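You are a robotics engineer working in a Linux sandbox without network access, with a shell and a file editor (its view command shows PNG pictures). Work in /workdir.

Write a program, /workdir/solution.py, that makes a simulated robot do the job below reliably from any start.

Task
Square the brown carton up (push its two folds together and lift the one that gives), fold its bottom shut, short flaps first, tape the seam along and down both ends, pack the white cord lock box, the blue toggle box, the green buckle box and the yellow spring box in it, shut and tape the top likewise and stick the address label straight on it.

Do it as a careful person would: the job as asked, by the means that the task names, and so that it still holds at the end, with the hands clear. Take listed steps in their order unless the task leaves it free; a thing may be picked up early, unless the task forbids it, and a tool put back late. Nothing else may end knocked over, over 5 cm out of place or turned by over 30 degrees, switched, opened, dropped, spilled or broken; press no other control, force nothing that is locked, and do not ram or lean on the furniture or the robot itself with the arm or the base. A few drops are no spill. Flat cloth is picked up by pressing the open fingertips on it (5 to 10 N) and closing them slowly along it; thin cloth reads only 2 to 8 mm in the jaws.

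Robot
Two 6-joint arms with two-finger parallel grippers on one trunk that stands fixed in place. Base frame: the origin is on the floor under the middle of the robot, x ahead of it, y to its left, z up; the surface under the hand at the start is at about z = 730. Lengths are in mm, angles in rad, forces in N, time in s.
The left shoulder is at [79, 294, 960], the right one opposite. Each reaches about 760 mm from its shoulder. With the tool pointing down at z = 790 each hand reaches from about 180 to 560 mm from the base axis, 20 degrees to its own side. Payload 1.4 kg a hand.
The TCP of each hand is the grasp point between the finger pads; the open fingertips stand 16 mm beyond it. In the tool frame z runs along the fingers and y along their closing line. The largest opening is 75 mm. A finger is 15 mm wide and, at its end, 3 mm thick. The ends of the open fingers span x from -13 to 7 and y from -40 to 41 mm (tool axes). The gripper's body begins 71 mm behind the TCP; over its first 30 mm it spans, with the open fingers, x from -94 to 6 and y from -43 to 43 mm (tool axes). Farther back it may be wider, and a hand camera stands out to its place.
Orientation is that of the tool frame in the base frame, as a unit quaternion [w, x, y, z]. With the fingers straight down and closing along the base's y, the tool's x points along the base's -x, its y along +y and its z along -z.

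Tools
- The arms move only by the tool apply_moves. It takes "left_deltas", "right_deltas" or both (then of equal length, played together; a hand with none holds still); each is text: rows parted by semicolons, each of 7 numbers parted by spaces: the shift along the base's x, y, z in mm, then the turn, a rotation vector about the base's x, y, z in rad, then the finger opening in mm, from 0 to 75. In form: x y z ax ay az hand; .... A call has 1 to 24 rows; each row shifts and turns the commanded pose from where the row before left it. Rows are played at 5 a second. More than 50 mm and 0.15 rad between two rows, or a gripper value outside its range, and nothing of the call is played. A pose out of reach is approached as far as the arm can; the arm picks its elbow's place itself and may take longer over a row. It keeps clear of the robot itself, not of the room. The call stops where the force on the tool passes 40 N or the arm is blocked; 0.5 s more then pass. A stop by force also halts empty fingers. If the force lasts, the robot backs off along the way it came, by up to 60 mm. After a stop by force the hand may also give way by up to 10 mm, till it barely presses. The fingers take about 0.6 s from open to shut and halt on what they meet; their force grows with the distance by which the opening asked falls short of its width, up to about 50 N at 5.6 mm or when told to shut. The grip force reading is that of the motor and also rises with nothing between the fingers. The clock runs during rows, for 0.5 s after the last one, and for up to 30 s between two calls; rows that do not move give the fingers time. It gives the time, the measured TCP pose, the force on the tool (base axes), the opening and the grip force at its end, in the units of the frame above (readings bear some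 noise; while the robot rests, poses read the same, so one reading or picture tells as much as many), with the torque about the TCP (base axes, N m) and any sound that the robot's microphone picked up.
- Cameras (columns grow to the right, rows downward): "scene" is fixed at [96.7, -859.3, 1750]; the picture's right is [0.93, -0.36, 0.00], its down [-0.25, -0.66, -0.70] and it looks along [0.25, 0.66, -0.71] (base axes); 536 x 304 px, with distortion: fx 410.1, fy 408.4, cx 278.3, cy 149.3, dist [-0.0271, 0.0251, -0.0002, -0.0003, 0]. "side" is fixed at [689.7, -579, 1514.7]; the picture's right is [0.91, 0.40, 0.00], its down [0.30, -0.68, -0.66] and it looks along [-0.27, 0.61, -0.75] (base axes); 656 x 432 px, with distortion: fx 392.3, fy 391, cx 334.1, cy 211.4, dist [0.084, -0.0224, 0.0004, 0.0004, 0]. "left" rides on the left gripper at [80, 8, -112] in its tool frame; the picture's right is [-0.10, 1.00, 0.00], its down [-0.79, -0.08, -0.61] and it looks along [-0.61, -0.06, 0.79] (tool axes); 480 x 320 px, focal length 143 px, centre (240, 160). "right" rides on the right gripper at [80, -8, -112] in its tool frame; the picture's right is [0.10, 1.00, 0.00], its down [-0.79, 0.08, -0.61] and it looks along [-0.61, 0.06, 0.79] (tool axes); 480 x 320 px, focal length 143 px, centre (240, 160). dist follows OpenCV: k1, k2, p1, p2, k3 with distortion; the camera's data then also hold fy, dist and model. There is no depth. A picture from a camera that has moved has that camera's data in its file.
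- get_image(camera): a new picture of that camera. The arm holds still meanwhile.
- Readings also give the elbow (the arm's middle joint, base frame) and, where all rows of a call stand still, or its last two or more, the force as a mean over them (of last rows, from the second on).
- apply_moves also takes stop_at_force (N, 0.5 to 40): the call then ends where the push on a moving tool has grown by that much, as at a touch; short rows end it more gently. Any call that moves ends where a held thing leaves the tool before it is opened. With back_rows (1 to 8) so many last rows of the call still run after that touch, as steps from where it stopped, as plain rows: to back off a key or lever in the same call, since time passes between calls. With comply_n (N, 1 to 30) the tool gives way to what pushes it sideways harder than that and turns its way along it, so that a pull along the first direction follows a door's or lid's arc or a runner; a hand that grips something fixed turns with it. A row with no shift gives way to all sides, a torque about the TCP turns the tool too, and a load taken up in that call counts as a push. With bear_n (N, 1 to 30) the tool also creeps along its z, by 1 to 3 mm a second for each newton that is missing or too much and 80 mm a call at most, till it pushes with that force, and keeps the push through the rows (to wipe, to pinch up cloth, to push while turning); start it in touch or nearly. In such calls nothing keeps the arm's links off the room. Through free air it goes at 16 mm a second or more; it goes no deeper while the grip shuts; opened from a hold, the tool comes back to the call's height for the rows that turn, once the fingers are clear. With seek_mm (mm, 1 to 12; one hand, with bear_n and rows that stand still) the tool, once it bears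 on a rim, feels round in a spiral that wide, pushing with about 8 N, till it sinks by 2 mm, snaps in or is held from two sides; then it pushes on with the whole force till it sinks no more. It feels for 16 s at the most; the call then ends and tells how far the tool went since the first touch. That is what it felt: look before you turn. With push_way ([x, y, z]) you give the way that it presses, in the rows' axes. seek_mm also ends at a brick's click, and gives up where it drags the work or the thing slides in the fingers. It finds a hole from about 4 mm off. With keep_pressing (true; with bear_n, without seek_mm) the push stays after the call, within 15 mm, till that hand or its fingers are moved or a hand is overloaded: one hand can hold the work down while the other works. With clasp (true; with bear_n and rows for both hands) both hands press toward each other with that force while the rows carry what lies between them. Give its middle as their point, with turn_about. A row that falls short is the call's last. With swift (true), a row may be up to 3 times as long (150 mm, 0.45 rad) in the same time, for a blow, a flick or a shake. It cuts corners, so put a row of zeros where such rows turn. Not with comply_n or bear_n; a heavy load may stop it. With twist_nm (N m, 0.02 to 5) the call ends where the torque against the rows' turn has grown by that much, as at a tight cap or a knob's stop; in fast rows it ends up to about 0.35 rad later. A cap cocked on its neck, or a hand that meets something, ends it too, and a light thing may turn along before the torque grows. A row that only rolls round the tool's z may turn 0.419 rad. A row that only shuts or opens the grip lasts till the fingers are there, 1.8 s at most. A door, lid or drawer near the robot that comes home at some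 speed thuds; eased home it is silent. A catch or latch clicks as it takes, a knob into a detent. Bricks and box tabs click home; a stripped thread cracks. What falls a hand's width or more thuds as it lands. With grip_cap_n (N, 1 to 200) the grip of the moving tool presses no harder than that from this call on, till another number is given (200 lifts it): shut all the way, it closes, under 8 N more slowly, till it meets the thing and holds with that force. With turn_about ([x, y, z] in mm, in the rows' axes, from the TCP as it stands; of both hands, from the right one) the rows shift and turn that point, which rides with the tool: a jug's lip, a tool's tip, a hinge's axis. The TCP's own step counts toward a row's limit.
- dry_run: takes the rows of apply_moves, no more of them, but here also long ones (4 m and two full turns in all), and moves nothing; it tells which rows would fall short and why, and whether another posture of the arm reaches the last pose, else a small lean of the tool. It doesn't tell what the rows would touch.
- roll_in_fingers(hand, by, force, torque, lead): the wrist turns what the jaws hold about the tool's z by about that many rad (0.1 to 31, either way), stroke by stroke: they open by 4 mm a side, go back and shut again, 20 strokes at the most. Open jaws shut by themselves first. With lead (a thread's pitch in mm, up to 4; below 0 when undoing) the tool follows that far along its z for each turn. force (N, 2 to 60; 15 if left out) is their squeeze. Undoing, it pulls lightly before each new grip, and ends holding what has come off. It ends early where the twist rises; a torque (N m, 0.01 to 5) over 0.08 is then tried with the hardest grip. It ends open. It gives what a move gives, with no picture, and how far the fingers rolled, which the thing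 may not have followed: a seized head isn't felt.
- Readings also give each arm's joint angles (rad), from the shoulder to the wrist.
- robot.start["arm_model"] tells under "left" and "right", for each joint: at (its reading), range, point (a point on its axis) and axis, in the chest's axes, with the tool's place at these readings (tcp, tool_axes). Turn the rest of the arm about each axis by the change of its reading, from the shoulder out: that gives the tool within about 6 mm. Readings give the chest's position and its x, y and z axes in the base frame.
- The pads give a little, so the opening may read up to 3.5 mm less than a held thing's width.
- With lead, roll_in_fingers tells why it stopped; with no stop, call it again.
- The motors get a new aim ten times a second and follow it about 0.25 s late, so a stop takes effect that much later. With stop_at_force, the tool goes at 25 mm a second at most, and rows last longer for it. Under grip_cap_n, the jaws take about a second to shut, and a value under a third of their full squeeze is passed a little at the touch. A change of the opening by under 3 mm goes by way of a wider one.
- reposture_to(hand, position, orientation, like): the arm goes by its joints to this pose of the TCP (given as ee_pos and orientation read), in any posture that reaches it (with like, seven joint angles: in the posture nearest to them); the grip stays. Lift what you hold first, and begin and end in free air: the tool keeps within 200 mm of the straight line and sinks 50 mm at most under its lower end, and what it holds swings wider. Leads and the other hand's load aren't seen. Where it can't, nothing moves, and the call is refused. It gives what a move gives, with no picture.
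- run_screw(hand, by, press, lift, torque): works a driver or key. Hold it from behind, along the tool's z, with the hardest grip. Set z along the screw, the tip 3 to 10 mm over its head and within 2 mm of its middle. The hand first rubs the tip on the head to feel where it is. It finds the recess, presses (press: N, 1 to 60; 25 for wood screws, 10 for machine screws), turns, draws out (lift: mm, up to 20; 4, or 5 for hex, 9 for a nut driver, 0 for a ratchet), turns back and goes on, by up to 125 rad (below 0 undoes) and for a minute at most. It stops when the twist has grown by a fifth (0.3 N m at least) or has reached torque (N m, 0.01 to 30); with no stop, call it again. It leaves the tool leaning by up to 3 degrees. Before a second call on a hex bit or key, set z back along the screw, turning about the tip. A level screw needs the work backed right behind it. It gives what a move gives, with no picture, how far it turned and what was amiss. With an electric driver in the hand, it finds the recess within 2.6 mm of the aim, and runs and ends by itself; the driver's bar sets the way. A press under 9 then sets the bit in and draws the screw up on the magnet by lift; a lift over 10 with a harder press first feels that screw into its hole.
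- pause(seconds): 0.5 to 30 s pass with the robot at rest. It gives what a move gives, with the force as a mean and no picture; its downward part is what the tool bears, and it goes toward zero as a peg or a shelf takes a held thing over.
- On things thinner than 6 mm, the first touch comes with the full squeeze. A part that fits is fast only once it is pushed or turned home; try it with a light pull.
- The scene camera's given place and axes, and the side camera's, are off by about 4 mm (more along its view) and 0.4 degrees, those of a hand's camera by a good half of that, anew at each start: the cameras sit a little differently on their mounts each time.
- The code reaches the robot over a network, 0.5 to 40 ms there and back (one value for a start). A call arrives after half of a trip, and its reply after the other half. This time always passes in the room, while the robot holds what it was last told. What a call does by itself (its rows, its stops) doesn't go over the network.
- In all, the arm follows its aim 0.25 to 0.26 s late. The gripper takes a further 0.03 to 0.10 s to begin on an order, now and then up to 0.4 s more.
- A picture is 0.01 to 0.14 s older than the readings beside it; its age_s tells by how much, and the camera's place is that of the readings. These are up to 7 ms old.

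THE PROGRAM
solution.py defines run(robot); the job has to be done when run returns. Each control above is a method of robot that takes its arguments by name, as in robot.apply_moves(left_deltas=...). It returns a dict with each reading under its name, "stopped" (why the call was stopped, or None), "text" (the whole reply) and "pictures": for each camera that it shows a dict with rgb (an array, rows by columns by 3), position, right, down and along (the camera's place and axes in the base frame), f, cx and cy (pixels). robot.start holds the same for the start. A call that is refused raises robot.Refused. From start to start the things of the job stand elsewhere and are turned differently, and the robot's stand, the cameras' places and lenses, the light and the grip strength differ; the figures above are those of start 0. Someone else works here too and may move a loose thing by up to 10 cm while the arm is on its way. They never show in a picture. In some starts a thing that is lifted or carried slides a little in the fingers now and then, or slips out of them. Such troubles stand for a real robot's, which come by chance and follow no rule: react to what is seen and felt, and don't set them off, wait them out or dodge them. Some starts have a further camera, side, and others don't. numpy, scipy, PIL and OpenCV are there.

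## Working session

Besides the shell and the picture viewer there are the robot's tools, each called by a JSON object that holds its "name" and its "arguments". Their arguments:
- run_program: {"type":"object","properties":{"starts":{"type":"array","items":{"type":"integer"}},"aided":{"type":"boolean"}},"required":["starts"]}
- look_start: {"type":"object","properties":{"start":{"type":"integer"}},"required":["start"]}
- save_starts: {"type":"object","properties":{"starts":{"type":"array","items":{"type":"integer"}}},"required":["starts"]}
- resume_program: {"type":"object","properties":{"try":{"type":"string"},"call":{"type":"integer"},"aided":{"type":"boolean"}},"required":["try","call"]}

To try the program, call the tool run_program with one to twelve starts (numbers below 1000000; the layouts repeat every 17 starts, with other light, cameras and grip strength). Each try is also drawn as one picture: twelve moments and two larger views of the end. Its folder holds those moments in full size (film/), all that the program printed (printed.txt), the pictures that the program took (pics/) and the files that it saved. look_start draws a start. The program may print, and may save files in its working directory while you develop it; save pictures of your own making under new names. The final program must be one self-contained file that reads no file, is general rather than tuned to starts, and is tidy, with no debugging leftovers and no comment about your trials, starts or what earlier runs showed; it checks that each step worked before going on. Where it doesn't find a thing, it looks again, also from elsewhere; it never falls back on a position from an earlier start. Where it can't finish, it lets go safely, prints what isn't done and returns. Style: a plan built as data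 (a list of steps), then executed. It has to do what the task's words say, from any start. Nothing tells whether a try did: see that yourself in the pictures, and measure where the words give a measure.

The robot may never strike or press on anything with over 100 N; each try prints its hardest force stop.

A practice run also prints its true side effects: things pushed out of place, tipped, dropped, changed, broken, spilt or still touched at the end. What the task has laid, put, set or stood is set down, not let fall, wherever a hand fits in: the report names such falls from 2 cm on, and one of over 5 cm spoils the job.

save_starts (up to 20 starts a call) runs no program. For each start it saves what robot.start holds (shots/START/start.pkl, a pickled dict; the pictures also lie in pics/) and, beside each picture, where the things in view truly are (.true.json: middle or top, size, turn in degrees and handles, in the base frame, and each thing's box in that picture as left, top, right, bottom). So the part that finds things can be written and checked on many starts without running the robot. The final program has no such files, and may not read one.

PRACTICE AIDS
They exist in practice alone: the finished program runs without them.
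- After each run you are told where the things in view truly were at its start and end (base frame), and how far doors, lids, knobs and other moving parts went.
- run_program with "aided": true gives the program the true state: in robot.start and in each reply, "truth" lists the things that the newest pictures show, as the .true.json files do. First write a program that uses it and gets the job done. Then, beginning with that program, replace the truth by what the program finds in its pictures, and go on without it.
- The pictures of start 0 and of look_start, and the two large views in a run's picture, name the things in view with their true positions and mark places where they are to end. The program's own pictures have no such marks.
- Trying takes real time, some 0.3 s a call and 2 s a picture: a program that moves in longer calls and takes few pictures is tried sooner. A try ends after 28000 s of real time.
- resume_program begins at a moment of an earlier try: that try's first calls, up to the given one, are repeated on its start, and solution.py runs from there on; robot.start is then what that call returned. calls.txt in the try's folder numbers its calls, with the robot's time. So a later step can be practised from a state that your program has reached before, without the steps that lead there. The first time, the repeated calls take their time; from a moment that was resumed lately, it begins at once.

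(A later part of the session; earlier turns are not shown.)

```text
truly, at the start (base frame, mm): white cord lock box middle [285.0, 203.0, 748.0], turned 167.0 degrees; brown carton inside top [321.0, -12.0, 808.0], turned -108.0 degrees; blue toggle box middle [428.0, 277.0, 748.0], turned -100.0 degrees; green buckle box middle [444.0, 391.0, 748.0], turned 150.0 degrees; yellow spring box middle [243.0, 337.0, 748.0], turned -137.0 degrees; address label middle [617.0, -326.0, 805.0], turned -111.0 degrees; brown carton front bottom flap middle [279.0, 1.0, 732.0], turned to 0.0 degrees (shut 90.0, open 0.0); brown carton left bottom flap middle [293.0, 33.0, 738.0], turned to 0.0 degrees (shut 90.0, open 0.0); brown carton left wall middle [370.0, 9.0, 738.0], turned to 2.0 degrees (shut 90.0, open 0.0); brown carton back bottom flap middle [233.0, -142.0, 741.0], turned to 0.0 degrees (shut 90.0, open 0.0); brown carton back wall middle [313.0, -167.0, 741.0], turned to 178.0 degrees (shut 90.0, open 0.0); brown carton left top flap middle [446.0, -15.0, 738.0], turned to 0.0 degrees (shut 90.0, open 0.0); brown carton front top flap middle [439.0, -50.0, 732.0], turned to 0.0 degrees (shut 90.0, open 0.0); brown carton back top flap middle [393.0, -193.0, 741.0], turned to 0.0 degrees (shut 90.0, open 0.0)
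truly, at the end (base frame, mm): brown carton middle [507.0, 59.0, 777.0], turned -90.0 degrees; white cord lock box middle [442.0, 112.0, 755.0], turned -1.0 degrees; brown carton inside top [430.0, 59.0, 738.0], turned -90.0 degrees; blue toggle box middle [441.0, 49.0, 751.0], turned -1.0 degrees; green buckle box middle [428.0, 124.0, 791.0], turned -1.0 degrees; yellow spring box middle [442.0, 61.0, 787.0], turned -1.0 degrees; address label middle [397.0, 54.0, 825.0], turned 1.0 degrees; red tape gun middle [373.0, -433.0, 759.0], turned 6.0 degrees; brown carton left top flap middle [429.0, 134.0, 819.0], turned to 90.0 degrees (shut 90.0, open 0.0); brown carton left wall middle [430.0, 172.0, 777.0], turned to 91.0 degrees (shut 90.0, open 0.0); brown carton back top flap middle [391.0, 62.0, 823.0], turned to 90.3 degrees (shut 90.0, open 0.0); brown carton back wall middle [353.0, 62.0, 777.0], turned to 89.0 degrees (shut 90.0, open 0.0); brown carton left bottom flap middle [429.0, 134.0, 735.0], turned to 89.7 degrees (shut 90.0, open 0.0); brown carton front top flap middle [468.0, 59.0, 823.0], turned to 90.1 degrees (shut 90.0, open 0.0); brown carton right wall middle [430.0, -52.0, 777.0], turned to 91.0 degrees (shut 90.0, open 0.0); brown carton back bottom flap middle [391.0, 62.0, 732.0], turned to 90.0 degrees (shut 90.0, open 0.0)
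truly, parts that move: brown carton front bottom flap turns from 90 (shut) to 0 (open) degrees: 0 at the start, -1.2 to 90.8 on the way, 90 at the end; brown carton left bottom flap turns from 90 (shut) to 0 (open) degrees: 0 at the start, 0 to 163.5 on the way, 89.7 at the end; brown carton left wall turns from 90 (shut) to 0 (open) degrees: 2 at the start, 2 to 135 on the way, 91 at the end; brown carton back bottom flap turns from 90 (shut) to 0 (open) degrees: 0 at the start, -1 to 90.8 on the way, 90 at the end; brown carton back wall turns from 90 (shut) to 0 (open) degrees: 178 at the start, 45 to 178 on the way, 89 at the end; brown carton left top flap turns from 90 (shut) to 0 (open) degrees: 0 at the start, 0 to 97.4 on the way, 90 at the end; brown carton front top flap turns from 90 (shut) to 0 (open) degrees: 0 at the start, -0.5 to 90.3 on the way, 90.1 at the end; brown carton back top flap turns from 90 (shut) to 0 (open) degrees: 0 at the start, -0.9 to 90.6 on the way, 90.3 at the end
END step 28 done #957 sim 1648 real 2851 cpu 137 pics 308

start 31: the program ran to its end; ended at 2230 s after 1161 calls; force stops 0; side effects: pk label is still touched; picture: runs/080_start31/film.png
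truly, at the start (base frame, mm): brown carton middle [474.0, 62.0, 732.0], turned -83.0 degrees; white cord lock box middle [544.0, 272.0, 748.0], turned -104.0 degrees; brown carton inside top [435.0, 57.0, 808.0], turned -83.0 degrees; blue toggle box middle [667.0, 385.0, 748.0], turned 144.0 degrees; green buckle box middle [483.0, 432.0, 748.0], turned 172.0 degrees; yellow spring box middle [604.0, 493.0, 748.0], turned -177.0 degrees; address label middle [745.0, -164.0, 805.0], turned -115.0 degrees; brown carton front bottom flap middle [391.0, 52.0, 732.0], turned to 0.0 degrees (shut 90.0, open 0.0); brown carton left bottom flap middle [391.0, 87.0, 738.0], turned to 0.0 degrees (shut 90.0, open 0.0); brown carton back bottom flap middle [408.0, -97.0, 741.0], turned to 0.0 degrees (shut 90.0, open 0.0); brown carton right bottom flap middle [416.0, -131.0, 734.0], turned to -0.0 degrees (shut 90.0, open 0.0); brown carton left wall middle [470.0, 97.0, 738.0], turned to 2.0 degrees (shut 90.0, open 0.0); brown carton back wall middle [491.0, -87.0, 741.0], turned to 178.0 degrees (shut 90.0, open 0.0); brown carton right wall middle [495.0, -122.0, 734.0], turned to 2.0 degrees (shut 90.0, open 0.0); brown carton left top flap middle [550.0, 106.0, 738.0], turned to 0.0 degrees (shut 90.0, open 0.0); brown carton front top flap middle [558.0, 71.0, 732.0], turned to 0.0 degrees (shut 90.0, open 0.0)
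truly, at the end (base frame, mm): white cord lock box middle [531.0, 106.0, 755.0], turned -21.0 degrees; brown carton inside top [488.0, 66.0, 738.0], turned -110.0 degrees; blue toggle box middle [498.0, 51.0, 752.0], turned -21.0 degrees; green buckle box middle [536.0, 119.0, 791.0], turned -21.0 degrees; yellow spring box middle [499.0, 62.0, 787.0], turned -21.0 degrees; address label middle [453.0, 75.0, 837.0], turned -18.0 degrees; brown carton left wall middle [526.0, 169.0, 777.0], turned to 88.6 degrees (shut 90.0, open 0.0); brown carton right top flap middle [460.0, -5.0, 813.0], turned to 98.8 degrees (shut 90.0, open 0.0); brown carton back top flap middle [450.0, 76.0, 823.0], turned to 90.1 degrees (shut 90.0, open 0.0); brown carton left top flap middle [513.0, 133.0, 819.0], turned to 89.9 degrees (shut 90.0, open 0.0); brown carton front top flap middle [524.0, 52.0, 823.0], turned to 90.3 degrees (shut 90.0, open 0.0); brown carton back wall middle [414.0, 89.0, 777.0], turned to 91.4 degrees (shut 90.0, open 0.0); brown carton left bottom flap middle [513.0, 133.0, 735.0], turned to 89.7 degrees (shut 90.0, open 0.0); brown carton right wall middle [448.0, -41.0, 777.0], turned to 88.6 degrees (shut 90.0, open 0.0); brown carton right bottom flap middle [461.0, -5.0, 738.0], turned to 94.2 degrees (shut 90.0, open 0.0); brown carton back bottom flap middle [450.0, 76.0, 732.0], turned to 89.9 degrees (shut 90.0, open 0.0)
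truly, parts that move: brown carton front bottom flap turns from 90 (shut) to 0 (open) degrees: 0 at the start, -1.5 to 90.9 on the way, 90 at the end; brown carton left bottom flap turns from 90 (shut) to 0 (open) degrees: 0 at the start, 0 to 163.6 on the way, 89.7 at the end; brown carton back bottom flap turns from 90 (shut) to 0 (open) degrees: 0 at the start, -1.5 to 90.6 on the way, 89.9 at the end; brown carton right bottom flap turns from 90 (shut) to 0 (open) degrees: -0 at the start, -0 to 163.6 on the way, 94.2 at the end; brown carton left wall turns from 90 (shut) to 0 (open) degrees: 2 at the start, 2 to 135 on the way, 88.6 at the end; brown carton back wall turns from 90 (shut) to 0 (open) degrees: 178 at the start, 45 to 178 on the way, 91.4 at the end; brown carton right wall turns from 90 (shut) to 0 (open) degrees: 2 at the start, 2 to 135 on the way, 88.6 at the end; brown carton left top flap turns from 90 (shut) to 0 (open) degrees: 0 at the start, 0 to 97.6 on the way, 89.9 at the end
END step 24 time #1161 sim 2230 real 3726 cpu 453 pics 378
```

View /workdir/runs/080_start20/film.png

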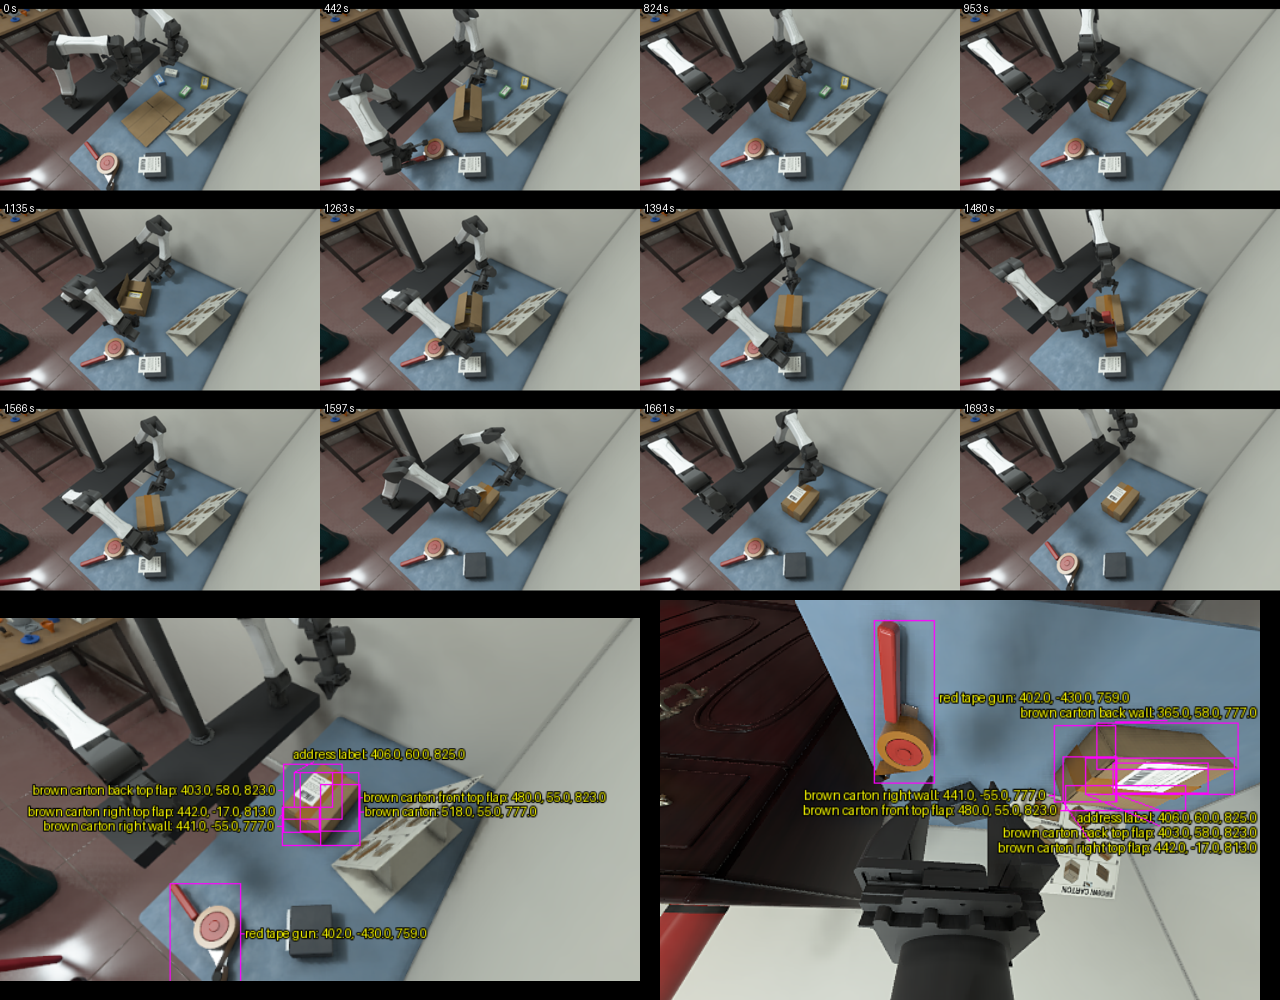

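```bash
cd /workdir; cat > tools/tr <<'E'
#!/bin/bash
# troubles of a run
for d in /workdir/runs/0$1_start*; do echo "-- ${d##*start}"; grep -E "TROUBLE|refused|Error" $d/log.txt | sed -E 's/TROUBLE //; s/the arm stopped \(stopped in row [0-9]+ //; s/; the commanded.*//' | cut -c1-${2:-130}; done
E
chmod +x tools/tr; tools/tr 80
```

```text
-- 17
#332 tape the bottom from one end: not yet as it should be
#401 tape the bottom from one end: not yet as it should be
#624 pack box 1 of 4: the fingers missed the white cord lock box
#678 pack box 1 of 4: the white cord lock box has slid in the fingers
#808 pack box 4 of 4: the yellow spring box has moved
-- 18
#155 fold the far bottom flap: not yet as it should be
#187 lay the tape gun ready: no place for the gun
#644 fold the far top flap: no room for the hands
#666 fold the far top flap: the carton does not get to its place
#675 fold the far top flap: the carton does not get to its place
#748 fold the near top flap: not yet as it should be
#883 tape the top from one end: not yet as it should be
#957 tape the top from one end: not yet as it should be
#1030 tape the top from one end: not yet as it should be
-- 20
#586 fold the far top flap: the long flap does not fold
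#617 fold the far top flap: not yet as it should be
-- 22
#87 open the flat carton: the blue toggle box has moved
#365 tape the bottom from the other end: (right hand): the held thing left the tool
#652 pack box 4 of 4: the fingers missed the yellow spring box
#807 tape the top from one end: (right hand): the held thing left the tool
#977 tape the top from the other end: not yet as it should be
-- 24
#609 pack box 4 of 4: no box can be taken
#643 pack box 4 of 4: the fingers missed the green buckle box
#973 stick the address label on: not yet as it should be
KeyError: 'label'
#982 stick the address label on: 'label'
KeyError: 'label'
#991 stick the address label on: 'label'
KeyError: 'label'
#1000 stick the address label on: 'label'
KeyError: 'label'
#1009 stick the address label on: 'label'
KeyError: 'label'
#1018 stick the address label on: 'label'
-- 25
-- 26
#799 stick the address label on: the carton does not get to its place
#808 stick the address label on: the carton does not get to its place
#817 stick the address label on: the carton does not get to its place
#841 stick the address label on: the carton does not get to its place
#850 stick the address label on: the carton does not get to its place
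#859 stick the address label on: the carton does not get to its place
-- 29
#550 pack box 4 of 4: the yellow spring box has moved
#559 pack box 4 of 4: the carton does not get to its place
#568 pack box 4 of 4: the carton does not get to its place
-- 30
#467 pack box 2 of 4: the blue toggle box has moved
#522 pack box 3 of 4: the fingers missed the green buckle box
-- 31
#403 pack box 1 of 4: the white cord lock box has moved
#558 pack box 3 of 4: (left hand): the held thing left the tool
#689 fold the far top flap: (left hand): the arm was blocked
#743 fold the far top flap: (left hand): the arm was blocked (hand on something outside)
#778 fold the far top flap: (right hand): the arm was blocked (hand on something outside)
#850 fold the far top flap: not yet as it should be
```

```bash
cd /workdir && wc src/*.py && ls tools runs | tail -80
```

```text
   223    914   6903 src/a_base.py
   174   1270   9166 src/b_arm.py
   335   2086  16160 src/c_things.py
   286   1622  14564 src/d_motion.py
   235   1588  13283 src/e_vision.py
   438   3382  26231 src/f_holds.py
   323   1901  17793 src/g_sight.py
   651   3400  33251 src/h_steps.py
    74    345   3434 src/i_plan.py
  2739  16508 140785 total
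077_start4
077_start7
077_start8
078_start0
078_start1
078_start10
078_start12
078_start3
078_start5
078_start7
078_start9
079_start0
079_start10
079_start11
079_start13
079_start14
079_start16
079_start4
079_start6
079_start7
079_start8
080_start17
080_start18
080_start20
080_start22
080_start24
080_start25
080_start26
080_start29
080_start30
080_start31

tools:
__pycache__
all.sh
ask.py
ba.py
ba2.py
ba3.py
ba4.py
ba5.py
ba6.py
ba7.py
bt.py
build.py
bv.py
cal4.py
ed.py
fake.py
fs.py
full4.py
fv.py
lay.py
lg
lh
lv.py
map.py
mm.py
mont.py
mv.py
pc.py
pv.py
ray.py
reg.py
rs.py
s10.py
s11.py
s2.py
s3.py
s4.py
s5.py
s6.py
s7.py
s8.py
s9.py
srch.py
sv.py
t1.py
tr
why.py
```

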